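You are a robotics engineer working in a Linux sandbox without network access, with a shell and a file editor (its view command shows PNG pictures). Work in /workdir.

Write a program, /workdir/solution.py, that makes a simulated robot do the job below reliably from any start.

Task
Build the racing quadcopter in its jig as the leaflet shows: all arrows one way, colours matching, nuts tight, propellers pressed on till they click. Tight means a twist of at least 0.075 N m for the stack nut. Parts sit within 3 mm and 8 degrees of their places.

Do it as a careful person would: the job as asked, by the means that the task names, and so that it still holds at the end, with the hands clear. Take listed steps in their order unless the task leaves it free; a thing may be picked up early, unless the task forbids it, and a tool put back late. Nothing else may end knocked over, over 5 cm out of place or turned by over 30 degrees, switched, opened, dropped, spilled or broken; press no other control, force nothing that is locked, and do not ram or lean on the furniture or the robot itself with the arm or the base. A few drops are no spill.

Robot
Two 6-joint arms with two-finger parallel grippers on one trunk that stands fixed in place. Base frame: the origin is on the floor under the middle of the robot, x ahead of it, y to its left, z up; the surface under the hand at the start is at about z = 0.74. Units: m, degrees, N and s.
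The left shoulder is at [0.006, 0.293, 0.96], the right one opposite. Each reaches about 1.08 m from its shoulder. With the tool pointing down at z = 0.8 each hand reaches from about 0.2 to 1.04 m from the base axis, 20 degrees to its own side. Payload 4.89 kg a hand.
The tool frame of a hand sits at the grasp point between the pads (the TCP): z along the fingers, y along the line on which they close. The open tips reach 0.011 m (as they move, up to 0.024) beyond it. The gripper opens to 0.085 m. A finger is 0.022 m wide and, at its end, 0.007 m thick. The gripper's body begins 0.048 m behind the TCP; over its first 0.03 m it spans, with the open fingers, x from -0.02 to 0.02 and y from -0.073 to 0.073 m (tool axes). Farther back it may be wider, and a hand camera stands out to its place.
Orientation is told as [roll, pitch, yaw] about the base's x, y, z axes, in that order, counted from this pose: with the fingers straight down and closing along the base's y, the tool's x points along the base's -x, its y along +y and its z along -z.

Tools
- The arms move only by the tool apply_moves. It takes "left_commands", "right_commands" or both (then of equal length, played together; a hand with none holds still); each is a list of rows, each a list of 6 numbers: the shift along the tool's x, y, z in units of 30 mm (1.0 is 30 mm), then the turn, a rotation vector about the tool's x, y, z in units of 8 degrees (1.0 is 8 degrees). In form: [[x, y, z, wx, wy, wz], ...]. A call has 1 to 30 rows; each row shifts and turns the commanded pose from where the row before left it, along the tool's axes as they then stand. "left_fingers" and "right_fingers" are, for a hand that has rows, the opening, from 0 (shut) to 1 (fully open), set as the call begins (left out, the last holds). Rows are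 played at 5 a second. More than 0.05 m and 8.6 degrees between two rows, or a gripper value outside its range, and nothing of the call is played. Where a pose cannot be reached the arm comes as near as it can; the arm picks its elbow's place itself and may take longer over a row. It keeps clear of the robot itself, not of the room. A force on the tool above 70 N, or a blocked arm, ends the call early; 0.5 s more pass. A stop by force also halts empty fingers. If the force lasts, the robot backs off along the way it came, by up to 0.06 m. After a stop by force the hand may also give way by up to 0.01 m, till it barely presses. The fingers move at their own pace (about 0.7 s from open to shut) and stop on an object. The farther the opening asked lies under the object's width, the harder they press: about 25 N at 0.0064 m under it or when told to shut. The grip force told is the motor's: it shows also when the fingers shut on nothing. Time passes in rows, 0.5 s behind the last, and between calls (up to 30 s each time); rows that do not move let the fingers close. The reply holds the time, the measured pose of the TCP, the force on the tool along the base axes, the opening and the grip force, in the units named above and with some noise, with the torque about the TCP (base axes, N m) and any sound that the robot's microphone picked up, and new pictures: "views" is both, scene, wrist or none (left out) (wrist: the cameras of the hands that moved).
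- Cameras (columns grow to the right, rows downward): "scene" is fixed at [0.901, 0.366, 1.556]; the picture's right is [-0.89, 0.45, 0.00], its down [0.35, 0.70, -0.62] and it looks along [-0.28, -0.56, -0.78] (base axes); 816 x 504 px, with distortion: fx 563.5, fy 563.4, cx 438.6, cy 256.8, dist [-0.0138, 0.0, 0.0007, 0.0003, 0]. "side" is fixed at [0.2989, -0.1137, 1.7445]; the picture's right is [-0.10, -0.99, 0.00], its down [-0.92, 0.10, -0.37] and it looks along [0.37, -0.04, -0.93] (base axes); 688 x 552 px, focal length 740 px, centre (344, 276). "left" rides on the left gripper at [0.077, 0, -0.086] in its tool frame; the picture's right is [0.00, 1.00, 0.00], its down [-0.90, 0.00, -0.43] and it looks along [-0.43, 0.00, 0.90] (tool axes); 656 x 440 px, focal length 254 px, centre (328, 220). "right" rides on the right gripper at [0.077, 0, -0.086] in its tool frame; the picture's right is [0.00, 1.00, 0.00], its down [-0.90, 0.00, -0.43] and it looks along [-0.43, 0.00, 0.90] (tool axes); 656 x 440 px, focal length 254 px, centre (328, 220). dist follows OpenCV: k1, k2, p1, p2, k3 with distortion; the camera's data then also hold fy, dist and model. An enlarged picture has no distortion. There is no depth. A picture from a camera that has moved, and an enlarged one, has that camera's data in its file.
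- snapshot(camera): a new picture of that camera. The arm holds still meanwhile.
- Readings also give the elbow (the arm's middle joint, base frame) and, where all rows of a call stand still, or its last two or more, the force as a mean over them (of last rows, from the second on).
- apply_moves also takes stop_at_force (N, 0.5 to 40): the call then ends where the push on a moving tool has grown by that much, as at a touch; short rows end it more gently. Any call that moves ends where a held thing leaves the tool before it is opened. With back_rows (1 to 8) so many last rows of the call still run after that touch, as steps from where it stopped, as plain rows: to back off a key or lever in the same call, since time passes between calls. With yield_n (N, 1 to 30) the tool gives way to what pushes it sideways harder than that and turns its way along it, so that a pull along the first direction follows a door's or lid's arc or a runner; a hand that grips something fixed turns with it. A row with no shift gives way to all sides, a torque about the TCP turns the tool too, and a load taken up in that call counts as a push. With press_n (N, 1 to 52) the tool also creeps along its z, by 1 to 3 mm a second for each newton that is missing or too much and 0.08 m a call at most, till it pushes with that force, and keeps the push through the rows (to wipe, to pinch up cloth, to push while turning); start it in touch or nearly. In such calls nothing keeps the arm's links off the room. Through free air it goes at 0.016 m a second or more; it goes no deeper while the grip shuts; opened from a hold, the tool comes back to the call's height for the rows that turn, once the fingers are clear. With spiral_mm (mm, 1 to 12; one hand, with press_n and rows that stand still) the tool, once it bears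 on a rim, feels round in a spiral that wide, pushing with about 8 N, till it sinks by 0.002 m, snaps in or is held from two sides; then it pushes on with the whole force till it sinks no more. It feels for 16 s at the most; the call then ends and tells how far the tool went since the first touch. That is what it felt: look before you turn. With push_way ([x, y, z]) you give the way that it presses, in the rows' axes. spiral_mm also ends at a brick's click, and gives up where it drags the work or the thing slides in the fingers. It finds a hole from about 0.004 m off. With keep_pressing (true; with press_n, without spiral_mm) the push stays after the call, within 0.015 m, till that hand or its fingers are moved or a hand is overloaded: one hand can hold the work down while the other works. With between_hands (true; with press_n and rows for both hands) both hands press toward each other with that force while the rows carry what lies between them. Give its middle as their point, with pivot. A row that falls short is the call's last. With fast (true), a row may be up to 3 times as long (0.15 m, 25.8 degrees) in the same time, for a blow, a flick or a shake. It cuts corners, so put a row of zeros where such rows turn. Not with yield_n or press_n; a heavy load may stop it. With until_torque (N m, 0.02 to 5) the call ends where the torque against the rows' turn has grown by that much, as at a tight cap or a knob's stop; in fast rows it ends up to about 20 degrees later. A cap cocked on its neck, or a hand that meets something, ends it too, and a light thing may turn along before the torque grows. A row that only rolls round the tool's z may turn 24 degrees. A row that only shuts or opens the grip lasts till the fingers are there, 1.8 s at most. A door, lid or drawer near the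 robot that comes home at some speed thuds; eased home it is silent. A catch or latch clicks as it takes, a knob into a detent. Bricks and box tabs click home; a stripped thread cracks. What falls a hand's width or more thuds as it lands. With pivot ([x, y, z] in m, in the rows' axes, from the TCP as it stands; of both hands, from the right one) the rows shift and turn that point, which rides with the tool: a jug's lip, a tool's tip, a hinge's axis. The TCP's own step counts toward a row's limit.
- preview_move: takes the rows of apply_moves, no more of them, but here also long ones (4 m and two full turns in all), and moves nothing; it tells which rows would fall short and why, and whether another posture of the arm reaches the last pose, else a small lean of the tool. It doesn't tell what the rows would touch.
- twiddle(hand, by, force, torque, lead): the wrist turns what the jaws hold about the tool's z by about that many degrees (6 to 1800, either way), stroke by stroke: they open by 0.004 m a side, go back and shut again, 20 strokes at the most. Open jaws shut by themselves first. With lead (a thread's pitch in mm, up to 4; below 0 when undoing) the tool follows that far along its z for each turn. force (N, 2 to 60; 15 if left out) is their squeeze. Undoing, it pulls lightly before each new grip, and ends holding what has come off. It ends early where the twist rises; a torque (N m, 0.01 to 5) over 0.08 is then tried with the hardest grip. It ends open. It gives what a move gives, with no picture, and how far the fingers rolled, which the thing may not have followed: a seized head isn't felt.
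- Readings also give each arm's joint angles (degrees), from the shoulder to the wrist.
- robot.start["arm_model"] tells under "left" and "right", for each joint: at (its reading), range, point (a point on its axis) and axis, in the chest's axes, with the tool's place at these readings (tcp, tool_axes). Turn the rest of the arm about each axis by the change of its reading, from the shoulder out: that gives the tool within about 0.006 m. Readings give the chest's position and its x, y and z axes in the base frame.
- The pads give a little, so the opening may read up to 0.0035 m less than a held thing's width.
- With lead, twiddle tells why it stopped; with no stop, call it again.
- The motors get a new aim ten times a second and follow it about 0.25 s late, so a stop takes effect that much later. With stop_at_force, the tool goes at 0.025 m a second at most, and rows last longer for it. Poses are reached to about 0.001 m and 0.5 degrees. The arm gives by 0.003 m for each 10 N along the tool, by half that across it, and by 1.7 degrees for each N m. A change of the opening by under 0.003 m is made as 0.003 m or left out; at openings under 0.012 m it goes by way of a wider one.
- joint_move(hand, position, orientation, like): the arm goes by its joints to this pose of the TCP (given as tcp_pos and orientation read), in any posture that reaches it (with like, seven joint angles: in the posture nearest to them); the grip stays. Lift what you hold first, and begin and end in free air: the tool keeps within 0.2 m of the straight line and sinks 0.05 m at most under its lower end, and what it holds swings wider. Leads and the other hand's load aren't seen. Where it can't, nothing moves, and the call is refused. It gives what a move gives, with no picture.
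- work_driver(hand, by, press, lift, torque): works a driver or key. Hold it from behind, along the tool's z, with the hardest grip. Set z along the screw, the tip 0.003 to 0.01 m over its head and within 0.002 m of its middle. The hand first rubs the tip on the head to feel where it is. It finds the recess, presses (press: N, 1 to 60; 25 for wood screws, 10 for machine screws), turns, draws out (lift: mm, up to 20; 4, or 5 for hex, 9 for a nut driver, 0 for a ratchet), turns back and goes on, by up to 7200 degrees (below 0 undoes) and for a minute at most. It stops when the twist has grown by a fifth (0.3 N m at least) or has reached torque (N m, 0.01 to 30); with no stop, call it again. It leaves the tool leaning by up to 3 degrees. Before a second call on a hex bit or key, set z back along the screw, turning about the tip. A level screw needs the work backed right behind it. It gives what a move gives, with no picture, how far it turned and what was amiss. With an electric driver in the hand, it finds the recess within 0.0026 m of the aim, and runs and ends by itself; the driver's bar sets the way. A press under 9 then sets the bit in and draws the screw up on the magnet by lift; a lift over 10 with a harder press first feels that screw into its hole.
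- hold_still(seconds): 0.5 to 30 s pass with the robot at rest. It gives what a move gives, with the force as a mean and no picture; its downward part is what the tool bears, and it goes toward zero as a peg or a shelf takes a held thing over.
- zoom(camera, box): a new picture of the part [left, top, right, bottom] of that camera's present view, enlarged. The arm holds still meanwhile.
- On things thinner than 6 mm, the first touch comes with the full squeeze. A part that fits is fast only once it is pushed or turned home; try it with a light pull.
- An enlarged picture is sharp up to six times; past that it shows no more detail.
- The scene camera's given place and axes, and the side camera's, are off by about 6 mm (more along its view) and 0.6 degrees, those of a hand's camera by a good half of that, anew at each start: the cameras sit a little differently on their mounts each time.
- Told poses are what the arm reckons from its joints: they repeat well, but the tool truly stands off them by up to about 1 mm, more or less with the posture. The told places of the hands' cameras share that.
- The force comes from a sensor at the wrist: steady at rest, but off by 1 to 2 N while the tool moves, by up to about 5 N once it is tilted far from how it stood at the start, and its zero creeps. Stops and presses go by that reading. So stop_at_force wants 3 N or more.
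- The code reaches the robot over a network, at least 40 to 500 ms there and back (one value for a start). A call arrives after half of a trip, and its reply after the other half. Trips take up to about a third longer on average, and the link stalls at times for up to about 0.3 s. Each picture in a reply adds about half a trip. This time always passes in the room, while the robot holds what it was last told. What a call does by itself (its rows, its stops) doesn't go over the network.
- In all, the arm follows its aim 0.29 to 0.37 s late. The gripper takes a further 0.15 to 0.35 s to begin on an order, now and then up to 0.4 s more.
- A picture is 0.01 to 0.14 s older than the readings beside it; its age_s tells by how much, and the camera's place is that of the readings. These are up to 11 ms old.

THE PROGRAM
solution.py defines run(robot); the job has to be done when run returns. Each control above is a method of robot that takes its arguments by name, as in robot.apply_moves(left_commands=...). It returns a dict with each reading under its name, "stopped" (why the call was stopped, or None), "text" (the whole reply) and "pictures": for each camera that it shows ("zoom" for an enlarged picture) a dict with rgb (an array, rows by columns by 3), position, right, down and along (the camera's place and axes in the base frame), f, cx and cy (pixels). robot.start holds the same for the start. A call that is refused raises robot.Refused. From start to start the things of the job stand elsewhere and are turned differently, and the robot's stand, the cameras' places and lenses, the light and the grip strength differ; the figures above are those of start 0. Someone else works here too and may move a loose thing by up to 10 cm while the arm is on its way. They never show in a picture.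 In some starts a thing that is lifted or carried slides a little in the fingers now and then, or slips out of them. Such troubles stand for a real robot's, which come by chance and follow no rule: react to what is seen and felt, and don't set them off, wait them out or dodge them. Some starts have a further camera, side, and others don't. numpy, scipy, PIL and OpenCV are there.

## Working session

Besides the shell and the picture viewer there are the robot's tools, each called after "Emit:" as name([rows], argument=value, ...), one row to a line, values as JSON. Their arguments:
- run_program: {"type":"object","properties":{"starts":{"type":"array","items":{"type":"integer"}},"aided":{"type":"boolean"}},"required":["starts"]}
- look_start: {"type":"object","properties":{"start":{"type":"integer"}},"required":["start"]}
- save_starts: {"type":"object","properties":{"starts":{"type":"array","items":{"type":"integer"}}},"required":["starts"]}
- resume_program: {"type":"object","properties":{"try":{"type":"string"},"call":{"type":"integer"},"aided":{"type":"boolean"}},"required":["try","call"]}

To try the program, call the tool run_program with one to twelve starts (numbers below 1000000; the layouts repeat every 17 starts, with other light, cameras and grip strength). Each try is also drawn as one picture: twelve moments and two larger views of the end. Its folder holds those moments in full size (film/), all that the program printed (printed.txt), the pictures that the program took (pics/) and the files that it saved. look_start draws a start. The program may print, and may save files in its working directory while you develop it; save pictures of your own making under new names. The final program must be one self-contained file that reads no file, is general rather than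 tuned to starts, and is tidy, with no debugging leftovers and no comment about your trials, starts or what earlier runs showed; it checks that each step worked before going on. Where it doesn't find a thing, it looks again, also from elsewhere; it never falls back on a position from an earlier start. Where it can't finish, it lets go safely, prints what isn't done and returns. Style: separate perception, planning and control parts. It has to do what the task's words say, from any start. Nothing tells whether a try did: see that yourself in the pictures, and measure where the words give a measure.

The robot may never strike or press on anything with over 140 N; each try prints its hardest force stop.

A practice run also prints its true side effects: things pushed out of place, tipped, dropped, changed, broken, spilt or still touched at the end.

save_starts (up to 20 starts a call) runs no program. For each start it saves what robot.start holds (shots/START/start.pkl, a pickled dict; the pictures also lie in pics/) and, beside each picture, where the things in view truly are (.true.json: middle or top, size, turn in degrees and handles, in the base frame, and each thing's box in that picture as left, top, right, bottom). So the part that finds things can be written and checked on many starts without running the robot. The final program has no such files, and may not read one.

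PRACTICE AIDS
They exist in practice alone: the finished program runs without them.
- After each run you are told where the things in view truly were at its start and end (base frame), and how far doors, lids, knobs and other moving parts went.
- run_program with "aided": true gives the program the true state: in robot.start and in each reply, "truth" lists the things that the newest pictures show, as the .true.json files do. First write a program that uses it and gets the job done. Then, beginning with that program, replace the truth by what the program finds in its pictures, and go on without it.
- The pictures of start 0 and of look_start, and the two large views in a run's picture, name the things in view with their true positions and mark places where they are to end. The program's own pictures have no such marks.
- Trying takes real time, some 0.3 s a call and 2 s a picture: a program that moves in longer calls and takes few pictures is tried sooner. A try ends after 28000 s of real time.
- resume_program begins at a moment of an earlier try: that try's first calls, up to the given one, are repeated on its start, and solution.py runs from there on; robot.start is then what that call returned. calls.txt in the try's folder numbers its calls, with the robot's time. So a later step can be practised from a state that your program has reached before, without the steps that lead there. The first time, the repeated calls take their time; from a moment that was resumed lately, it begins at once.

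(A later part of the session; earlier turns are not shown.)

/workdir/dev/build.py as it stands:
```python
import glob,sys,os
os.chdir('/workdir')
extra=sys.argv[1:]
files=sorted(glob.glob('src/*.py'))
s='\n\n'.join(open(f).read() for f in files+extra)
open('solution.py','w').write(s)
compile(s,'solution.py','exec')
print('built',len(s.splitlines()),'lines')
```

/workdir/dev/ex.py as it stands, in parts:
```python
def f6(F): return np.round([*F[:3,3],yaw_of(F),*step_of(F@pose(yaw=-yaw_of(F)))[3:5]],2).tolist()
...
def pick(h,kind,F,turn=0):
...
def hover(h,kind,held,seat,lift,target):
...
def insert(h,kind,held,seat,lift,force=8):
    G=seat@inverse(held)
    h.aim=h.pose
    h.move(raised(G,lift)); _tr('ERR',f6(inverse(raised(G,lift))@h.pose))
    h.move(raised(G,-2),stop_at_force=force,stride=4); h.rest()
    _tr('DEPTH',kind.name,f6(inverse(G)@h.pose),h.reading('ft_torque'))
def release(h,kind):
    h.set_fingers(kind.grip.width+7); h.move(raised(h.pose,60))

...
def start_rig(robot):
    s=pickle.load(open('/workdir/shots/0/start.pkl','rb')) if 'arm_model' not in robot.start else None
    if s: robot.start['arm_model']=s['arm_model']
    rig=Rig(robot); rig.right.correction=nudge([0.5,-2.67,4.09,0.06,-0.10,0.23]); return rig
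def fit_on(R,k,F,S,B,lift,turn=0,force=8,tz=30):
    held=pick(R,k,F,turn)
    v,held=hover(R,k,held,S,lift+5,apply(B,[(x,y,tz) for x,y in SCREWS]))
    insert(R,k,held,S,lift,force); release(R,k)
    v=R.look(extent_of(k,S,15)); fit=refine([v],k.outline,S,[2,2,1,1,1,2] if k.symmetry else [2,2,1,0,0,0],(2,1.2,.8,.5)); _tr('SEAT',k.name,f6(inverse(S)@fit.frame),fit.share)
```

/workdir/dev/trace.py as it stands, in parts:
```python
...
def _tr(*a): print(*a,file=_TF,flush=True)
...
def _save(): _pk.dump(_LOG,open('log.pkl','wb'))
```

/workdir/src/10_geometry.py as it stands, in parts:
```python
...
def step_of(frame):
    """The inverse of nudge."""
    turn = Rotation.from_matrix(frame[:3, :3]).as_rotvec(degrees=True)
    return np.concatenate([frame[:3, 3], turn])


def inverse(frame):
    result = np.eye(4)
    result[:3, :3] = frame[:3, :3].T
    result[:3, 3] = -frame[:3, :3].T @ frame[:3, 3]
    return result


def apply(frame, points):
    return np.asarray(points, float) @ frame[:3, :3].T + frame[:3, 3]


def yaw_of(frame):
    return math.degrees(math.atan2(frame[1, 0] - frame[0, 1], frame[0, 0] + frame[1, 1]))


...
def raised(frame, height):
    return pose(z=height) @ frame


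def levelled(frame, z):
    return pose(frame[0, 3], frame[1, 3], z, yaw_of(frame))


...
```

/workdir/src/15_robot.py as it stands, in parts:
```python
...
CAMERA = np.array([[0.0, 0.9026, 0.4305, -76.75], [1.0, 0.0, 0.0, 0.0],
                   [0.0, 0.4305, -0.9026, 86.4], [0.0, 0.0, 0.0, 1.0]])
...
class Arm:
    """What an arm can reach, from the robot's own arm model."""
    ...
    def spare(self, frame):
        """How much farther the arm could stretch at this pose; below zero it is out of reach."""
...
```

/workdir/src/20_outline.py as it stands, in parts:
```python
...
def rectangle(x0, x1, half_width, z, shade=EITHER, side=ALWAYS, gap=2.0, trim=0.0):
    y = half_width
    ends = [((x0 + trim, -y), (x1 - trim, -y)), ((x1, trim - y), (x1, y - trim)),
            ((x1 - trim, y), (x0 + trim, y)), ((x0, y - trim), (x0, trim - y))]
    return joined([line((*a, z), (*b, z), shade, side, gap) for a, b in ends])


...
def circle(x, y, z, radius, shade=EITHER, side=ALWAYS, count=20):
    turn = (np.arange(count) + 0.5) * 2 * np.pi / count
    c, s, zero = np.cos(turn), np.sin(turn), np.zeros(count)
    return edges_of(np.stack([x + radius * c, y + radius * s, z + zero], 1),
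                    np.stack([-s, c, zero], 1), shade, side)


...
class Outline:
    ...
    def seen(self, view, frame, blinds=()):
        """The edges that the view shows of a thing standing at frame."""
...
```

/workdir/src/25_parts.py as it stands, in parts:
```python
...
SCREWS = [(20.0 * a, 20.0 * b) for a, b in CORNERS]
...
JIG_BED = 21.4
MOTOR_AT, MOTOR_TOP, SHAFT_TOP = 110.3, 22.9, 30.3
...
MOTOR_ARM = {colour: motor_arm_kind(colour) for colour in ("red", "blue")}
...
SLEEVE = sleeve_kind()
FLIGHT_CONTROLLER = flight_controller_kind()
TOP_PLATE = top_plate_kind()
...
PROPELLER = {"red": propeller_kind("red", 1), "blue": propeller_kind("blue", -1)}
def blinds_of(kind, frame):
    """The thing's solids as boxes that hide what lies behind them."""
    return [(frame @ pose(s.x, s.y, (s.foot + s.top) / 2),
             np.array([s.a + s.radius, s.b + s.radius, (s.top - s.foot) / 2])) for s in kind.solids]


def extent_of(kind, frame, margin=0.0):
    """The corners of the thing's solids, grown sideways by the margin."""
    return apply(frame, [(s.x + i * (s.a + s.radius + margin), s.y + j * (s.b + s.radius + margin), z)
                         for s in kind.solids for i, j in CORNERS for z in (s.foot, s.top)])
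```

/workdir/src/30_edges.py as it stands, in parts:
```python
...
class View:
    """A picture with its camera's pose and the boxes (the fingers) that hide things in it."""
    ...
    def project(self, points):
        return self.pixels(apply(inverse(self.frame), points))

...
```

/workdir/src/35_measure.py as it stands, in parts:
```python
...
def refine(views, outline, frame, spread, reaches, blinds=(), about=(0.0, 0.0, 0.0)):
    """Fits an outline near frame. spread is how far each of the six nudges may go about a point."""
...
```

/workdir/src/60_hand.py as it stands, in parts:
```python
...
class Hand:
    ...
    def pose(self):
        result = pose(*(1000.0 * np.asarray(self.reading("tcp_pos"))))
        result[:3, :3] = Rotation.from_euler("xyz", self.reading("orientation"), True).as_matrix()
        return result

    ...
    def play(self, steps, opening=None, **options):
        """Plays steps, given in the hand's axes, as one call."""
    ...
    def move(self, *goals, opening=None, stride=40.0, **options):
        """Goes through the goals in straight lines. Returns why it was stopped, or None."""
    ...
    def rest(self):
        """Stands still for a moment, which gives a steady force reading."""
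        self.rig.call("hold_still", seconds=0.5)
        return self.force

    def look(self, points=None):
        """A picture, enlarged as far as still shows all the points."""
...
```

```bash
cd /workdir; cat runs/011_start0/trace.txt | grep -E "^[A-Z]|stopped" | cut -c1-220; tail -1 runs/011_start0/calls.txt
```

```text
PICK red motor arm [496.85, -149.54, 749.0, 8.95, 0.0, 0.0] 0.9652173913043478
HELD red motor arm [-77.73, -0.1, -25.22, -0.02, -0.43, -0.01] change [-0.18, -0.49, -0.22, 0.12, -0.33, -0.01] 0.9320388349514563 [0.11 0.09 0.17 0.46 0.24 0.11]
ERR [-0.46, 0.21, 0.1, 0.18, -0.33, -0.01]
  #12 t=105.2 apply r 14 {'stop_at_force': 8} p=[706.6, -247.2, 789.9] o=[0.2, -0.1, -58.0] F=[-0.5, 0.0, 1.1] w=14.7 g=24.7 stopped in row 14 (right hand): the force on the tool changed by as much as was asked; the comm
DEPTH red motor arm [-0.34, 0.61, 0.69, 0.18, -0.33, -0.11] [-0.03, -0.07, -0.01]
SEAT red motor arm [-0.15, 0.67, 0.23, -0.14, -0.11, -0.26] 0.9108910891089109
PICK blue motor arm [684.33, 193.1, 740.0, -86.26, 0.0, 0.0] 0.9694323144104804
HELD blue motor arm [-78.07, 0.1, -24.56, -0.12, 0.33, 0.38] change [0.36, -0.01, 0.31, 0.04, 0.22, 0.28] 0.9077669902912622 [0.14 0.1  0.19 0.49 0.25 0.12]
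ERR [-0.52, -0.17, -0.17, -0.02, -0.07, 0.18]
DEPTH blue motor arm [0.52, -0.23, 0.92, -0.02, -0.07, 0.18] [-0.12, -0.07, -0.01]
SEAT blue motor arm [0.55, 0.12, 0.32, -0.04, 0.0, -0.01] 0.9138755980861244
PICK red motor arm [752.7, 4.23, 740.0, 10.88, 0.0, 0.0] 0.9455445544554455
HELD red motor arm [-78.3, -0.01, -24.5, -0.07, 0.1, 0.39] change [-0.03, -0.4, 0.12, 0.15, 0.1, 0.19] 0.9320388349514563 [0.11 0.1  0.17 0.49 0.25 0.12]
ERR [0.35, -0.52, 0.16, 0.13, 0.2, 0.09]
  #46 t=155.8 apply r 14 {'stop_at_force': 8} p=[624.4, -114.9, 789.8] o=[0.0, -0.3, 122.0] F=[-0.5, -0.6, 1.2] w=14.7 g=24.6 stopped in row 14 (right hand): the force on the tool changed by as much as was asked; the com
DEPTH red motor arm [0.17, -0.64, 0.76, 0.13, 0.2, 0.09] [0.01, -0.11, -0.01]
SEAT red motor arm [0.29, -0.92, 0.29, 0.14, -0.16, -0.12] 0.9455445544554455
PICK speed controller [745.03, -361.65, 740.0, -91.26, 0.0, 0.0] 0.9963503649635036
HELD speed controller [-0.14, -0.08, -21.34, -0.11, 0.4, 0.13] change [0.04, 0.29, 0.06, 0.15, 0.1, 0.03] 1.0 [0.06 0.01 0.06 0.11 0.08 0.06]
ERR [0.72, 0.23, -0.14, -0.21, -0.4, -0.07]
DEPTH speed controller [0.26, 0.01, 1.16, -0.21, 0.1, 0.03] [0.03, -0.15, -0.01]
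SEAT speed controller [0.76, 0.36, 0.82, -0.21, 0.07, -0.35] 0.7591240875912408
130 187.4 s zoom
```

```bash
cd /workdir; cat > dev/e7.py <<'EOF'
def small_on(R,k,F,S,B,lift,gyaw,seat_yaw,force=8,rel=True):
    held=pick(R,k,levelled(F,F[2,3])@pose(yaw=gyaw-yaw_of(F)))
    S=S@pose(yaw=seat_yaw)
    v,held=hover(R,k,held,S,lift+12,apply(B,[(x,y,50) for x,y in SCREWS]))
    insert(R,k,held,S,lift,force)
    if not rel: return
    release(R,k)
    v=R.look(extent_of(k,S,25)); fit=refine([v],k.outline,S,[2,2,1,0,0,0],(2,1.2,.8,.5)); _tr('SEAT',k.name,f6(inverse(S)@fit.frame),fit.share)
def run(robot):
  try:
    rig=start_rig(robot); L,R=rig.left,rig.right
    B=pose(664.8,-181.4,740+JIG_BED,-102.7)@pose(0.2,0.5,0,-0.5)
    for (x,y,g),(sx,sy),sy_ in zip(((783.5,-297.2,70),(721,-66,80),(803,102,30),(622,190,30)),SCREWS,(135,45,135,45)):
        small_on(R,SLEEVE,pose(x,y,740),B@pose(sx,sy,16),B,39,g,sy_)
    fit_on(R,FLIGHT_CONTROLLER,pose(788.2,-448.1,740,-177.9),B@pose(z=28),B,28,90,tz=45)
    fit_on(R,TOP_PLATE,pose(493.7,-364.3,740,21.4),B@pose(z=30),B,26,0,tz=45)
  except Trouble as t: print(t)
  _save()
EOF
python3 dev/build.py dev/trace.py dev/ex.py dev/e7.py
```

```text
built 819 lines
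```

Emit:
resume_program(try="011_start0", call=130)

```text
start 0: the program ran to its end; ended at 332 s after 101 calls; force stops 0; side effects: none; picture: runs/012_start0/film.png
truly, at the start (base frame, m): bottom plate middle [0.818, -0.085, 0.766], turned -101.0 degrees; motor arm middle [0.456, -0.094, 0.755], turned 73.0 degrees; spacer sleeve middle [0.622, 0.19, 0.746], turned -41.0 degrees; motor arm middle [0.688, 0.129, 0.755], turned -86.0 degrees; spacer sleeve middle [0.783, -0.298, 0.746], turned 159.0 degrees; motor arm middle [0.815, 0.016, 0.755], turned 11.0 degrees; spacer sleeve middle [0.721, -0.066, 0.746], turned -89.0 degrees; motor arm middle [0.613, -0.024, 0.755], turned -8.0 degrees; spacer sleeve middle [0.803, 0.102, 0.746], turned -28.0 degrees; speed controller middle [0.745, -0.362, 0.744], turned -91.0 degrees; flight controller middle [0.788, -0.449, 0.746], turned -178.0 degrees; top plate middle [0.493, -0.365, 0.747], turned 21.0 degrees; push-on propeller middle [0.617, -0.438, 0.746], turned 162.0 degrees; stack nut middle [0.688, -0.591, 0.746], turned -9.0 degrees; push-on propeller middle [0.532, -0.556, 0.746], turned 167.0 degrees; stack nut middle [0.543, -0.186, 0.746], turned -10.0 degrees
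truly, at the end (base frame, m): bottom plate middle [0.664, -0.184, 0.788], turned -103.0 degrees; motor arm middle [0.699, -0.235, 0.78], turned -58.0 degrees; spacer sleeve middle [0.689, -0.166, 0.784], turned -129.0 degrees; motor arm middle [0.719, -0.148, 0.78], turned 32.0 degrees; spacer sleeve middle [0.68, -0.205, 0.784], turned 121.0 degrees; motor arm middle [0.815, 0.017, 0.755], turned 11.0 degrees; spacer sleeve middle [0.641, -0.196, 0.784], turned 132.0 degrees; motor arm middle [0.612, -0.215, 0.78], turned -147.0 degrees; spacer sleeve middle [0.65, -0.158, 0.784], turned -27.0 degrees; speed controller middle [0.665, -0.182, 0.774], turned -103.0 degrees; flight controller middle [0.664, -0.181, 0.796], turned -103.0 degrees; top plate middle [0.552, -0.306, 0.747], turned -178.0 degrees; push-on propeller middle [0.617, -0.438, 0.746], turned 162.0 degrees; stack nut middle [0.688, -0.591, 0.746], turned -9.0 degrees; push-on propeller middle [0.532, -0.556, 0.746], turned 167.0 degrees; stack nut middle [0.543, -0.186, 0.746], turned -10.0 degrees
```

```bash
cd /workdir; cat runs/012_start0/trace.txt | grep -E "^[A-Z]|stopped" | cut -c1-220; tail -1 runs/012_start0/calls.txt
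```

```text
PICK spacer sleeve [783.27, -297.92, 740.0, 70.0, 0.0, 0.0] 0.8974358974358975
HELD spacer sleeve [-0.13, -0.11, -27.13, 0.1, 0.1, 0.3] change [-0.15, -0.25, -0.03, 0.0, -0.0, -0.0] 1.0 [0.23 0.04 0.28 0.   0.   0.  ]
ERR [-0.09, -0.04, -0.23, -0.1, -0.3, -0.1]
  #13 t=207.7 apply r 11 {'stop_at_force': 8} p=[680.7, -205.6, 805.1] o=[-0.3, -0.4, 31.7] F=[-0.7, 0.2, 1.1] w=12.3 g=24.8 stopped in row 11 (right hand): the force on the tool changed by as much as was asked; the comm
DEPTH spacer sleeve [0.48, -0.28, 0.56, -0.0, -0.2, -0.1] [0.0, -0.08, -0.01]
SEAT spacer sleeve [0.45, -0.57, 0.58, 0.0, 0.0, 0.0] 0.6923076923076923
PICK spacer sleeve [721.27, -66.24, 740.0, 80.0, 0.0, 0.0] 0.9230769230769231
HELD spacer sleeve [0.49, -0.17, -27.43, -0.3, -0.1, -0.2] change [-0.09, -0.04, -0.04, -0.0, -0.0, 0.0] 0.9622641509433962 [0.2  0.04 0.26 0.   0.   0.  ]
ERR [-0.65, -0.07, -0.44, -0.1, 0.0, -0.1]
  #30 t=232.6 apply r 11 {'stop_at_force': 8} p=[641.1, -196.1, 805.3] o=[0.4, 0.2, -58.0] F=[-0.1, -0.2, 0.8] w=12.0 g=25.1 stopped in row 11 (right hand): the force on the tool changed by as much as was asked; the comm
DEPTH spacer sleeve [-0.15, -0.03, 0.46, -0.1, 0.3, -0.0] [0.09, -0.09, 0.0]
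SEAT spacer sleeve [-0.18, 0.18, 0.2, 0.0, 0.0, 0.0] 0.7051282051282052
PICK spacer sleeve [803.45, 101.68, 740.0, 30.0, 0.0, 0.0] 0.9487179487179487
HELD spacer sleeve [-0.47, -0.09, -27.8, -0.0, 0.0, 0.2] change [-0.1, -0.34, -0.0, 0.0, 0.0, -0.0] 0.8867924528301887 [0.22 0.05 0.27 0.   0.   0.  ]
ERR [-0.23, 0.02, 0.2, 0.2, -0.1, -0.0]
DEPTH spacer sleeve [0.78, 0.33, -0.71, 0.2, -0.1, -0.0] [-0.14, -0.03, 0.0]
SEAT spacer sleeve [0.04, -0.36, 0.4, 0.0, 0.0, 0.0] 0.8461538461538461
PICK spacer sleeve [621.94, 190.03, 740.0, 30.0, 0.0, 0.0] 0.9743589743589743
HELD spacer sleeve [0.25, -0.14, -27.08, -0.1, -0.1, -0.0] change [-0.22, -0.43, -0.08, -0.0, 0.0, -0.0] 0.9433962264150944 [0.22 0.05 0.27 0.   0.   0.  ]
ERR [0.06, 0.17, 0.52, 0.2, 0.2, -0.3]
  #64 t=281.3 apply r 11 {'stop_at_force': 8} p=[689.1, -165.9, 805.1] o=[0.3, -0.3, -58.0] F=[-0.7, -0.1, 1.2] w=12.3 g=25.0 stopped in row 11 (right hand): the force on the tool changed by as much as was asked; the com
DEPTH spacer sleeve [-0.61, 0.23, 0.62, 0.2, 0.2, -0.3] [0.08, -0.05, 0.0]
SEAT spacer sleeve [-0.27, 0.22, 0.4, 0.0, 0.0, 0.0] 0.7051282051282052
PICK flight controller [787.84, -448.44, 740.0, -177.87, 0.0, 0.0] 0.982532751091703
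HELD flight controller [0.19, -0.1, -27.49, -90.13, 0.27, -0.4] change [0.14, -0.09, 0.11, 0.14, 0.1, 0.27] 0.9801324503311258 [0.03 0.06 0.09 0.1  0.25 0.18]
ERR [-0.43, 0.09, -0.19, 0.07, -0.03, 0.3]
DEPTH flight controller [0.03, 0.29, 0.51, 0.07, 0.07, 0.2] [-0.1, 0.01, -0.02]
SEAT flight controller [-0.44, -0.07, 0.96, 0.08, 0.06, 0.03] 0.8558951965065502
PICK top plate [492.98, -364.87, 740.0, 21.45, 0.0, 0.0] 1.0
  #94 t=322.2 apply r 17  p=[560.8, -293.7, 874.3] o=[-0.1, -0.1, -27.5] F=[0.0, 0.7, 0.5] w=21.3 g=1.7 heard: thud stopped in row 7 (right hand): the held thing left the tool; the commanded pose is now the measured one
HELD top plate [-0.45, -0.25, -26.75, 0.35, -0.09, -0.33] change [0.63, -0.28, -0.05, 0.3, -0.09, -0.33] 0.0625 [0.67 0.28 0.75 0.89 1.28 0.71]
ERR [-0.77, -0.4, 0.45, -0.05, 0.11, -0.13]
  #97 t=327.3 apply r 8 {'stop_at_force': 8} p=[665.1, -181.7, 825.2] o=[0.2, 0.2, -103.6] F=[-0.5, 1.0, 2.0] w=0.0 g=14.3 stopped in row 8 (right hand): the force on the tool changed by as much as was asked; the command
DEPTH top plate [-0.61, -0.34, 7.15, -0.05, 0.11, -0.13] [-0.09, -0.04, -0.01]
SEAT top plate [-0.36, 0.2, -0.26, -0.13, -0.68, 0.32] 0.2549019607843137
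231 331.9 s zoom
```

View /workdir/runs/012_start0/film.png

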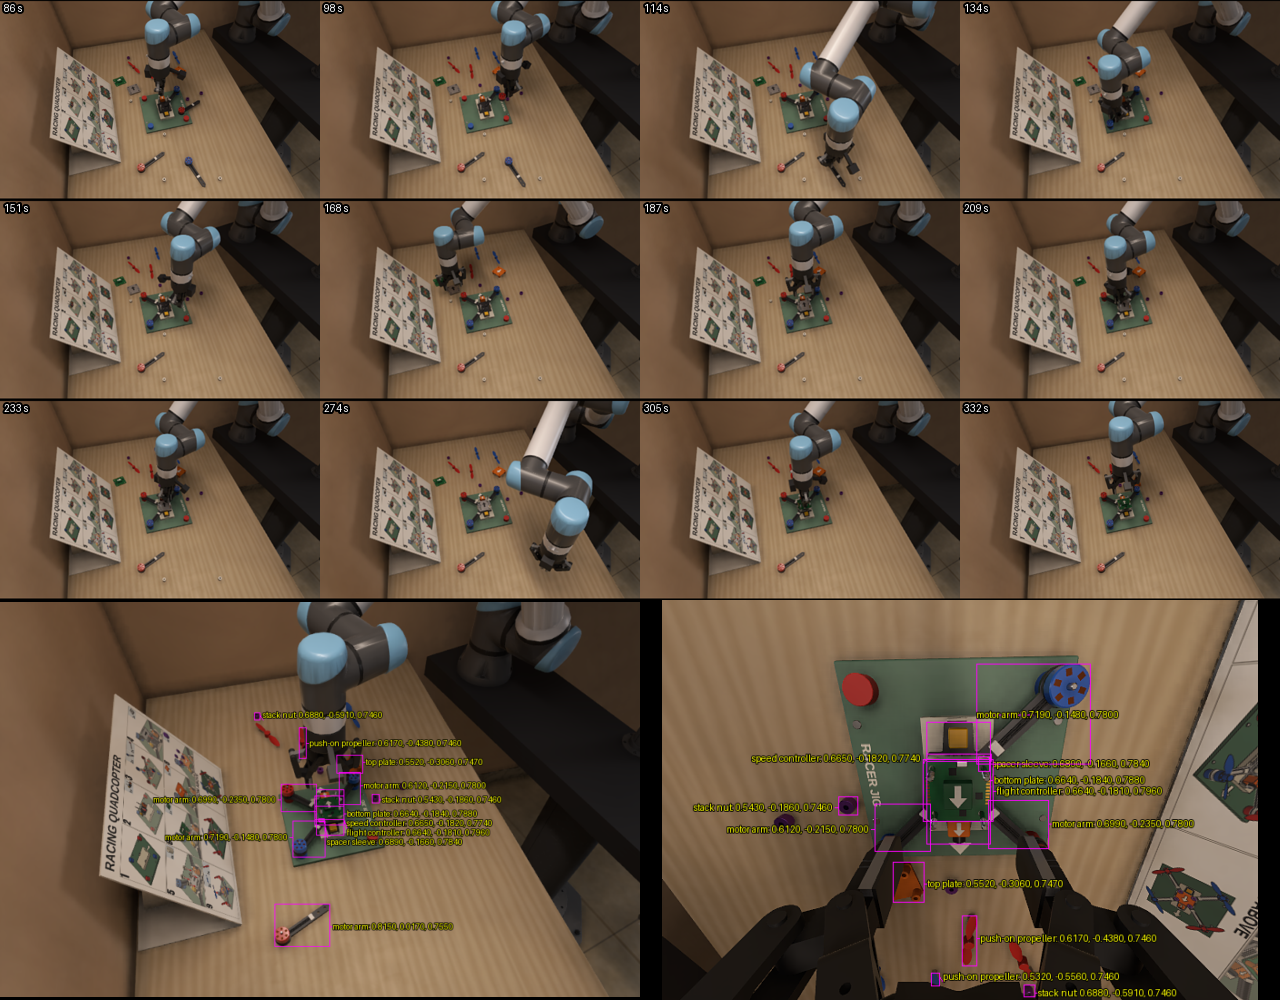

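```bash
cd /workdir; cat runs/012_start0/trace.txt | tail -22 | cut -c1-260; cat runs/012_start0/printed.txt
```

```text
SEAT flight controller [-0.44, -0.07, 0.96, 0.08, 0.06, 0.03] 0.8558951965065502
  #86 t=311.5 apply r 9 {'right_fingers': 0.753} p=[493.0, -364.5, 821.6] o=[0.1, 0.2, 21.4] F=[0.2, 0.6, 0.9] w=63.9 g=0.1
  #87 pic15 right f=948.2
PICK top plate [492.98, -364.87, 740.0, 21.45, 0.0, 0.0] 1.0
  #88 t=312.8 apply r 2  p=[493.9, -364.7, 781.8] o=[0.1, 0.2, 21.4] F=[-0.2, 0.2, 1.5] w=63.9 g=0.0
  #89 t=314.2 apply r 3 {'stop_at_force': 6} p=[494.0, -364.5, 766.5] o=[0.1, 0.2, 21.4] F=[0.3, 0.2, 1.1] w=63.9 g=0.1
  #90 t=316.3 apply r 4 {'right_fingers': 0.0} p=[494.0, -364.5, 766.7] o=[0.0, 0.0, 21.4] F=[0.0, -0.2, 1.2] w=54.0 g=24.6
  #91 t=317.9 apply r 4  p=[493.8, -364.7, 774.3] o=[0.0, 0.0, 21.4] F=[-0.2, -0.3, 0.4] w=54.0 g=25.1
  #92 t=318.9 hold_ r 0 {'seconds': 0.5} p=[493.7, -364.7, 774.3] o=[0.0, 0.0, 21.4] F=[-0.1, -0.2, 0.5] w=54.0 g=25.4
  #93 t=320.3 apply r 3  p=[493.2, -365.4, 869.7] o=[0.0, 0.0, 21.4] F=[-0.1, 0.6, 1.2] w=54.0 g=25.1
  #94 t=322.2 apply r 17  p=[560.8, -293.7, 874.3] o=[-0.1, -0.1, -27.5] F=[0.0, 0.7, 0.5] w=21.3 g=1.7 heard: thud stopped in row 7 (right hand): the held thing left the tool; the commanded pose is now the measured one
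  #95 pic16 right f=529.1
HELD top plate [-0.45, -0.25, -26.75, 0.35, -0.09, -0.33] change [0.63, -0.28, -0.05, 0.3, -0.09, -0.33] 0.0625 [0.67 0.28 0.75 0.89 1.28 0.71]
  #96 t=325.0 apply r 10  p=[665.1, -181.5, 844.6] o=[0.2, 0.2, -103.6] F=[-0.1, 0.0, 0.5] w=0.0 g=13.8
ERR [-0.77, -0.4, 0.45, -0.05, 0.11, -0.13]
  #97 t=327.3 apply r 8 {'stop_at_force': 8} p=[665.1, -181.7, 825.2] o=[0.2, 0.2, -103.6] F=[-0.5, 1.0, 2.0] w=0.0 g=14.3 stopped in row 8 (right hand): the force on the tool changed by as much as was asked; the commanded pose now l
  #98 t=328.3 hold_ r 0 {'seconds': 0.5} p=[665.1, -181.7, 825.3] o=[0.2, 0.2, -103.6] F=[-0.5, 0.5, 2.3] w=0.0 g=13.5
DEPTH top plate [-0.61, -0.34, 7.15, -0.05, 0.11, -0.13] [-0.09, -0.04, -0.01]
  #99 t=330.7 apply r 4 {'right_fingers': 0.718} p=[664.9, -181.8, 824.5] o=[0.2, 0.1, -103.6] F=[-0.6, 0.5, 0.5] w=61.5 g=0.1
  #100 t=331.8 apply r 2  p=[665.2, -182.6, 884.1] o=[0.2, 0.2, -103.6] F=[-0.5, 0.5, 0.2] w=61.5 g=0.0
  #101 pic17 right f=961.9
SEAT top plate [-0.36, 0.2, -0.26, -0.13, -0.68, 0.32] 0.2549019607843137
```

```bash
cd /workdir
python3 - <<'EOF'
import json,glob,pickle
for i in range(17):
    f=glob.glob(f'/workdir/shots/{i}/**/*scene*.true.json',recursive=True)[0]
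    t=json.load(open(f)); 
    if i==0: print(t[0] if isinstance(t,list) else {k:str(v)[:300] for k,v in t.items()})
    th=t if isinstance(t,list) else t['things']
    s=pickle.load(open(f'/workdir/shots/{i}/start.pkl','rb'))
    print(i,[x.get('middle')[2] for x in th if 'sleeve' in x['name']][:1],s['left_tcp_pos'],s['right_tcp_pos'],s['chest position'],list(s['pictures']))
EOF
ls runs/00[345]*/; ls runs/004*/pics | head -5
```

```text
{'time_s': '0.0', 'things': "[{'name': 'bottom plate', 'centre': [0.818, -0.085, 0.766], 'size': [0.109, 0.054, 0.053], 'yaw': -101.0, 'tilt': 0, 'foot_top_z': [0.74, 0.793], 'box': [339, 322, 380, 389]}, {'name': 'motor arm', 'centre': [0.456, -0.094, 0.755], 'size': [0.123, 0.03, 0.03], 'yaw': 73.0, 'tilt': 0, 'foot_top_z': ["}
runs/003_start0/:
calls.txt
film
film.png
leaf0.png
leaf1.png
parts.png
pics
printed.txt
solution.py

runs/004_start0/:
calls.txt
film
film.png
log.pkl
pics
printed.txt
solution.py

runs/005_start0/:
calls.txt
film
film.png
log.pkl
pics
printed.txt
solution.py
000_left.json
000_left.png
000_right.json
000_right.png
000_scene.jsonTraceback (most recent call last):
  File "<stdin>", line 8, in <module>
TypeError: 'NoneType' object is not subscriptable
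```

```bash
cd /workdir; python3 - <<'EOF'
import json,glob,pickle
for i in range(17):
    f=glob.glob(f'/workdir/shots/{i}/**/*scene*.true.json',recursive=True)[0]
    th=json.load(open(f))['things']
    s=pickle.load(open(f'/workdir/shots/{i}/start.pkl','rb'))
    print(i,[x['foot_top_z'] for x in th if 'sleeve' in x['name']][:1],s['left_tcp_pos'],s['right_tcp_pos'],s['chest position'],list(s['pictures']))
EOF
tail -30 runs/004*/solution.py | cut -c1-220;  tail -22 runs/005*/solution.py | cut -c1-220
```

```text
0 [[0.74, 0.752]] [0.5574, 0.0629, 1.0712] [0.4774, -0.3831, 0.9943] [0.0002, -0.0, 0.9601] ['scene', 'right', 'left', 'side']
1 [[0.74, 0.752]] [0.5489, 0.114, 1.0437] [0.6541, -0.4077, 1.0904] [0.0001, 0.0, 0.96] ['scene', 'right', 'left', 'side']
2 [[0.74, 0.752]] [0.554, 0.0864, 1.0795] [0.5792, -0.449, 1.0364] [-0.0002, 0.0002, 0.9602] ['scene', 'right', 'left', 'side']
3 [[0.74, 0.752]] [0.624, 0.1165, 0.9963] [0.614, -0.4501, 1.0369] [0.0001, 0.0002, 0.9599] ['scene', 'right', 'left', 'side']
4 [[0.74, 0.752]] [0.5515, 0.1017, 1.0397] [0.6581, -0.3545, 1.0523] [-0.0001, 0.0001, 0.96] ['scene', 'right', 'left', 'side']
5 [[0.74, 0.752]] [0.5588, -0.0444, 1.0373] [0.5467, -0.5671, 1.0921] [0.0001, 0.0, 0.96] ['scene', 'right', 'left', 'side']
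6 [[0.74, 0.752]] [0.5484, 0.1159, 1.078] [0.5151, -0.2978, 1.0568] [0.0002, -0.0001, 0.96] ['scene', 'right', 'left', 'side']
7 [[0.74, 0.752]] [0.5603, 0.002, 1.0722] [0.4941, -0.4601, 1.0104] [0.0001, 0.0001, 0.9599] ['scene', 'right', 'left', 'side']
8 [[0.74, 0.752]] [0.5531, 0.0916, 1.0445] [0.6018, -0.4776, 1.0802] [0.0, -0.0, 0.96] ['scene', 'right', 'left', 'side']
9 [[0.74, 0.752]] [0.6428, 0.0744, 0.9892] [0.4334, -0.4561, 1.0408] [0.0001, -0.0, 0.9601] ['scene', 'right', 'left', 'side']
10 [[0.74, 0.752]] [0.56, 0.0222, 1.0757] [0.5052, -0.4659, 1.0091] [0.0002, -0.0001, 0.9601] ['scene', 'right', 'left', 'side']
11 [[0.74, 0.752]] [0.5595, -0.0229, 0.9907] [0.4401, -0.4011, 1.0338] [0.0, 0.0, 0.96] ['scene', 'right', 'left', 'side']
12 [[0.74, 0.752]] [0.5606, -0.0084, 1.066] [0.4327, -0.4318, 1.0623] [0.0, -0.0, 0.9601] ['scene', 'right', 'left', 'side']
13 [[0.74, 0.752]] [0.559, 0.0391, 1.0836] [0.5203, -0.4539, 1.0146] [0.0, -0.0, 0.96] ['scene', 'right', 'left', 'side']
14 [[0.74, 0.752]] [0.5605, 0.0053, 1.035] [0.537, -0.5021, 0.9871] [0.0001, 0.0, 0.96] ['scene', 'right', 'left', 'side']
15 [[0.74, 0.752]] [0.5594, 0.0378, 1.066] [0.54, -0.3765, 1.012] [0.0001, -0.0, 0.9598] ['scene', 'right', 'left', 'side']
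16 [[0.74, 0.752]] [0.559, 0.0363, 1.0357] [0.6141, -0.4799, 1.0707] [0.0002, -0.0003, 0.9602] ['scene', 'right', 'left', 'side']
        u=np.clip(u,w,656-w);v=np.clip(v,hh,440-hh)
        r=s.r.zoom(camera=h,box=[float(u-w),float(v-hh),float(u+w),float(v+hh)])
        s.log.append(dict(tag=tag,pic=r['pictures']['zoom'],read={k:v for k,v in s.last.items() if k not in('pictures','arm_model')},keys=list(r.keys())))
        return r
    def save(s): pickle.dump(s.log,open('log.pkl','wb'))
def run(robot):
    a=A(robot); t0=time.time()
    a.go('left',[0.5,0.35,1.1],[0,0,0])
    J=np.array([0.675,-0.195,0.755])
    a.go('right',[0.66,-0.2,0.9],[0,0,0])
    for i in range(3):
        a.last=robot.hold_still(seconds=0.5); a.show('right','hold')
    for d in [0.0002,0.0002,0.0002,0.0002,-0.0004,-0.0004]:
        a.go('right',a.cmd['right'][0]+[d,0,0],[0,0,0])
    print('real',time.time()-t0)
    for yaw in (0,-80,-160,-80,0,80,150):
        for z,pit in ((0.93,0),(0.85,0),(0.86,-25)):
            c,s=np.cos(np.radians(yaw)),np.sin(np.radians(yaw))
            a.go('right',[J[0],J[1],z],[0,pit,yaw],still=2)
            a.zoom('right',J,0.12 if z>0.9 else 0.07,'jig')
    print('real',time.time()-t0)
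    a.go('right',[0.66,-0.2,0.9],[0,0,0])
    for tag,P,half in [('base',(0.818,-0.085,.76),.06),('arm',(0.613,-0.024,.75),0.07),('esc',(0.745,-0.362,.745),.04),('fc',(0.788,-0.449,.745),.04),('top',(0.493,-0.365,.745),.04),('prop',(0.617,-0.438,.745),.05),('sle
        for yaw,z,pit in ((0,0.84,0),(70,0.84,0),(-70,0.84,0),(-5,0.83,-45)):
            a.go('right',[P[0],P[1],z],[0,pit,yaw],still=2)
            a.zoom('right',P,half,tag)
        a.go('right',[P[0],P[1],0.88],[0,0,0])
    print('real',time.time()-t0)
    print(a.log[0]['keys'])
    a.save()
def _save(): _pk.dump(_LOG,open('log.pkl','wb'))


def run(robot):
    rig=Rig(robot); L,R=rig.left,rig.right
    print(vars(R.arm),vars(L.arm),CAMERA)
    for h in (L,R): print(inverse(h.pose)@View(robot.start['pictures'][h.side]).told)
    R.move(pose(620,-200,1000,90)); L.move(pose(620,-30,1000,-90)@nudge([0,0,0,0,-64,0]))
    for w in (85,55,25,0):
        R.set_fingers(w); L.look(apply(R.pose,[(0,80,-30),(0,-80,100)]))
    R.move(pose(620,-200,1000,0),opening=25); L.look(apply(R.pose,[(-120,0,-30),(60,0,140)]))
    L.move(pose(500,350,1050))
    R.move(pose(500,-250,800,0))
    for w in (85,55,30,12):
        R.move(pose(500,-260,740+tip_depth(w)+6),opening=w); R.set_fingers(w); R.look(); R.rest()
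        R.move(pose(500,-260,740+tip_depth(w)-6),stop_at_force=4,stride=1); R.rest(); print(w,tip_depth(w))
        R.move(raised(R.pose,10))
    R.move(pose(500,-260,850),opening=85)
    for P in ((617,-438,749),(532,-556,749)):
        for yaw,pit in ((0,0),(75,0),(-105,0),(-15,-45),(160,-20)):
            R.move(pose(P[0],P[1],840,yaw)@nudge([0,0,0,0,pit,0])); R.look(np.array(P)+[(45,60,0),(-45,-60,0),(45,-60,0),(-45,60,0)])
    _save()
```

```bash
cd /workdir; cat > dev/lib.py <<'EOF'
"""exec(open('dev/lib.py').read()) gives the whole library plus picture helpers."""
import glob as _g, pickle, json, sys, time
for _f in sorted(_g.glob('/workdir/src/*.py')): exec(compile(open(_f).read(),_f,'exec'))
np.set_printoptions(suppress=True,linewidth=170,precision=2)
def f6(F): return np.round([*F[:3,3],yaw_of(F),*step_of(F@pose(yaw=-yaw_of(F)))[3:5]],2).tolist()
def gam(im,g=.6): return (255*(im/255.)**g).astype('u1')
def mont(ims,n,path='/tmp/m.png',scale=1):
    ims=[cv2.resize(i,None,fx=scale,fy=scale,interpolation=cv2.INTER_AREA) if scale!=1 else i for i in ims]; h=max(i.shape[0] for i in ims); w=max(i.shape[1] for i in ims)
    ims=[np.pad(i,((0,h-i.shape[0]),(0,w-i.shape[1]),(0,0))) for i in ims]
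    while len(ims)%n: ims.append(ims[0]*0)
    cv2.imwrite(path,np.vstack([np.hstack(ims[i:i+n]) for i in range(0,len(ims),n)])[:,:,::-1])
def loadlog(run):
    L=pickle.load(open(_g.glob(f'/workdir/runs/{run}*/log.pkl')[0],'rb'))
    for l in L:
        if 'png' in l: l['pic']['rgb']=cv2.imdecode(l['png'],1)
    return L
def view_of(l,corr=None):
    s=l.get('side','right')
    return View(l['pic'],1000*np.array(l['read'][s+'_tcp_pos']),l.get('correction',np.eye(4)) if corr is None else corr,1000*l['read'][s+'_grip_width'])
def draw(view,outline,F,im=None,col=(0,255,0),blinds=()):
    if im is None: im=gam(view.rgb,.7)
    e=outline.seen(view,F,blinds)
    for u in view.project(apply(F,e.points)):
        i,j=int(round(u[1])),int(round(u[0])); im[i:i+2,j]=col; im[i,j:j+2]=col
    return im
def ortho(v,F,hx,hy,res,grid=10):
    X,Y=np.meshgrid(np.arange(-hx,hx,res),np.arange(hy,-hy,-res))
    uv=v.project(apply(F,np.stack([X,Y,X*0],-1))).astype('f4')
    im=gam(cv2.remap(v.rgb,uv,None,cv2.INTER_LINEAR),.7)
    if grid:
        o=im.copy()
        for x in np.arange(-(hx//grid)*grid,hx,grid): o[:,min(int(round((x+hx)/res)),o.shape[1]-1)]=(255,255,0) if x==0 else (0,255,255)
        for y in np.arange(-(hy//grid)*grid,hy,grid): o[min(int(round((hy-y)/res)),o.shape[0]-1)]=(255,255,0) if y==0 else (0,255,255)
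        im=(0.7*im+0.3*o).astype('u1')
    return im
def truth(n):
    out=[]
    for f in _g.glob(f'/workdir/shots/{n%17}/**/*.true.json',recursive=True):
        for t in json.load(open(f))['things']:
            if not any(o['name']==t['name'] and o['centre']==t['centre'] for o in out): out.append(t)
    return out
EOF
python3 - <<'EOF'
exec(open('/workdir/dev/lib.py').read())
for i in range(0,17,2):
    s=pickle.load(open(f'/workdir/shots/{i}/start.pkl','rb'))
    for side in ('right',):
        p=s['pictures'][side]; H=pose(*1000*np.array(s[side+'_tcp_pos'])); H[:3,:3]=Rotation.from_euler('xyz',s[side+'_orientation'],True).as_matrix()
        T=np.eye(4); T[:3,:3]=np.stack([p['right'],p['down'],p['along']],1); T[:3,3]=1000*np.array(p['position'])
        print(i,p['rgb'].shape,p['f'],p['cx'],p['cy'],[k for k in p if k not in('rgb','position','right','down','along','f','cx','cy')],step_of(inverse(CAMERA)@inverse(H)@T),len(truth(i)))
EOF
```

```text
0 (440, 656, 3) 253.8 328.0 220.0 ['age_s'] [ 0.5   0.23  0.11 -0.05  0.01 -0.06] 16
2 (440, 656, 3) 253.8 328.0 220.0 ['age_s'] [ 1.12 -0.01 -0.33  0.    0.07  0.01] 16
4 (440, 656, 3) 253.8 328.0 220.0 ['age_s'] [ 0.03 -0.79 -0.2  -0.02  0.07 -0.  ] 16
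6 (440, 656, 3) 253.8 328.0 220.0 ['age_s'] [-0.33 -0.23 -0.33 -0.02  0.   -0.06] 16
8 (440, 656, 3) 253.8 328.0 220.0 ['age_s'] [-0.5   0.63 -0.03 -0.01 -0.04  0.05] 16
10 (440, 656, 3) 253.8 328.0 220.0 ['age_s'] [ 0.5  -0.63 -0.41 -0.11  0.09 -0.04] 16
12 (440, 656, 3) 253.8 328.0 220.0 ['age_s'] [-0.2   0.32  0.15  0.09  0.    0.02] 16
14 (440, 656, 3) 253.8 328.0 220.0 ['age_s'] [ 0.13  0.65  0.27  0.04  0.03 -0.  ] 16
16 (440, 656, 3) 253.8 328.0 220.0 ['age_s'] [ 0.81 -0.5  -0.24 -0.03  0.06 -0.06] 16
```

```bash
cd /workdir; python3 - <<'EOF'
exec(open('/workdir/dev/lib.py').read())
s=pickle.load(open(f'/workdir/shots/0/start.pkl','rb'))
R=Arm(s['arm_model']['right'],s['chest position']); L=Arm(s['arm_model']['left'],s['chest position'])
print(vars(R))
for i in range(17):
    out=[]
    for t in truth(i):
        x,y,z=1000*np.array(t['centre']); P=pose(x,y,765)
        if R.spare(raised(P,50))<20: out.append(f"{t['name'].split()[-1]}({x:.0f},{y:.0f},{t['yaw']:.0f}) R{R.spare(P):.0f} L{L.spare(P):.0f}")
    print(i,'; '.join(out))
import itertools
im=np.full((1050,800,3),255,'u1')
col={'bottom plate':(0,0,0),'motor arm':(120,120,120),'spacer sleeve':(0,180,180),'stack nut':(160,0,200),'push-on propeller':(255,0,0)}
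for i in range(17):
    for t in truth(i):
        x,y,z=1000*np.array(t['centre']); cv2.circle(im,(int(x-300),int(330-y)),4,col.get(t['name'],(0,160,0)),-1)
cv2.rectangle(im,(275,420),(475,620),(0,100,0),1)
for x in range(300,1100,100): cv2.putText(im,str(x),(x-300,1040),0,.5,(0,0,0))
for y in range(-700,400,100): cv2.putText(im,str(y),(0,330-y),0,.5,(0,0,0))
mont([im],1,scale=.7)
EOF
```

```text
{'base': array([  60.2, -420. ,  960.1]), 'offset': 133.99366000000003, 'length': 817.0726730241538, 'wrist': 99.96201724485374, 'tool': 242.06205243133803}
0 sleeve(803,102,-28) R12 L112
1 arm(849,163,-174) R-62 L91; arm(935,64,-64) R-81 L-25
2 arm(1009,49,136) R-140 L-100; arm(841,114,89) R-27 L82
3 sleeve(719,189,-95) R23 L224; arm(1003,85,-179) R-151 L-82
4 arm(893,92,144) R-59 L24; arm(787,113,76) R18 L132; sleeve(684,233,-80) R17 L272
5 arm(929,-44,-48) R-27 L-66
6 sleeve(957,43,178) R-91 L-54; arm(896,174,-44) R-107 L49; arm(790,137,81) R1 L138
7 arm(966,27,173) R-91 L-69
8 arm(901,158,-43) R-102 L39; arm(929,15,6) R-53 L-40
9 arm(874,43,-58) R-17 L23; controller(944,-70,-89) R-31 L-92
10 arm(887,25,73) R-20 L3; sleeve(969,-49,1) R-63 L-104; arm(854,151,179) R-59 L82
11 arm(931,-7,176) R-45 L-51; arm(953,107,171) R-118 L-27
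12 plate(907,-101,-111) R15 L-76; arm(800,94,-119) R19 L112; arm(983,57,135) R-120 L-73; sleeve(895,189,68) R-115 L54
13 arm(833,70,101) R4 L72
14 sleeve(895,45,-40) R-36 L4; sleeve(847,12,102) R22 L33; arm(816,97,119) R4 L98
15 arm(877,82,163) R-40 L36
16 arm(968,114,29) R-135 L-39; arm(774,172,105) R-8 L165; sleeve(826,137,8) R-28 L104
```

View /tmp/m.png

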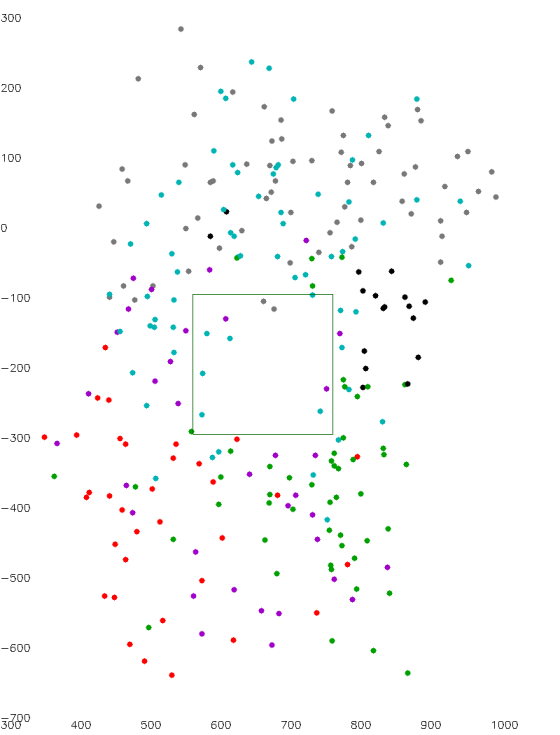

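```bash
cd /workdir; python3 - <<'EOF'
exec(open('/workdir/dev/lib.py').read())
ims=[]
for i in (2,3,5,6,10,12):
    s=pickle.load(open(f'/workdir/shots/{i}/start.pkl','rb')); im=gam(s['pictures']['scene']['rgb'],.7)[30:,:640].copy(); cv2.putText(im,str(i),(5,20),0,.7,(255,255,0),2); ims.append(im)
mont(ims,3,scale=.85)
EOF
```

```text
(no output)
```

View /tmp/m.png

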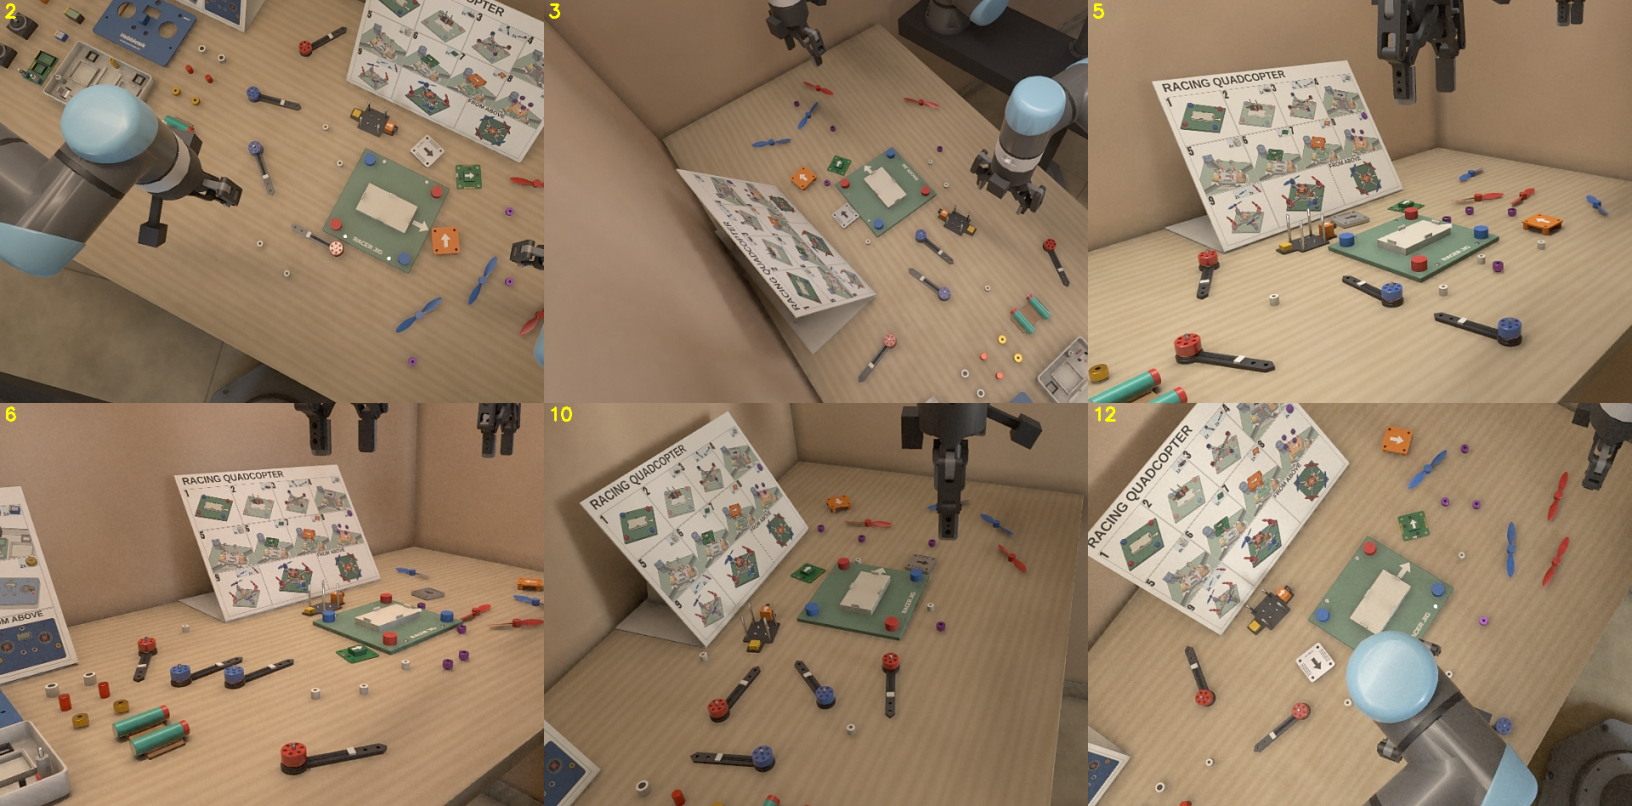

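```bash
cd /workdir; cat > dev/e8.py <<'EOF'
def prop_on(R,col,F,A,turn,mode):
    k=PROPELLER[col]
    held=pick(R,k,F)
    S=A@pose(MOTOR_AT,0,MOTOR_TOP,turn)
    v,held=hover(R,k,held,S,25,apply(A,[(MOTOR_AT+x,y,0) for x,y in ((-40,-16),(16,16),(16,-16),(-40,16))]))
    fit=refine([v],MOTOR_ARM[col].outline,A,[1,1,.2,0,0,.5],(1.5,1.2,.8,.5),blinds=blinds_of(k,v.hand@held),about=(MOTOR_AT,0,20)); _tr('TARGET',f6(inverse(A@pose(MOTOR_AT))@fit.frame@pose(MOTOR_AT)),fit.share,np.round(fit.deviation,2))
    S=fit.frame@pose(MOTOR_AT,0,MOTOR_TOP,turn)
    insert(R,k,held,S,10,force=4)
    G=S@inverse(held)
    if mode==0:
        for f in (6,10,14,18,22,28):
            R.play([np.zeros(6)]*5,press_n=f); _tr('PRESS',f,f6(inverse(G)@R.pose))
    else:
        R.play([np.zeros(6)]*8,press_n=22); _tr('PRESS',f6(inverse(G)@R.pose))
    R.rest(); R.move(raised(R.pose,3),stride=1,stop_at_force=30); R.rest(); _tr('PULL',f6(inverse(G)@R.pose),R.force)
    release(R,k)
    v=R.look(extent_of(k,S,5)); fit=refine([v],k.outline,S,[1,1,2,1,1,2],(2,1.2,.8,.5)); _tr('SEAT',k.name,f6(inverse(S)@fit.frame),fit.share)
def run(robot):
  try:
    rig=start_rig(robot); L,R=rig.left,rig.right
    B=pose(664.8,-181.4,740+JIG_BED,-102.7)@pose(0.2,0.5,0,-0.5)
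    prop_on(R,'red',pose(617.8,-437.3,740,71.7),B@pose(0,0,2.9,45),90,0)
    prop_on(R,'blue',pose(532.2,-555.3,740,76.5),B@pose(0,0,2.9,-45),90,1)
  except Trouble as t: print(t)
  _save()
EOF
python3 dev/build.py dev/trace.py dev/ex.py dev/e8.py
```

```text
built 826 lines
```

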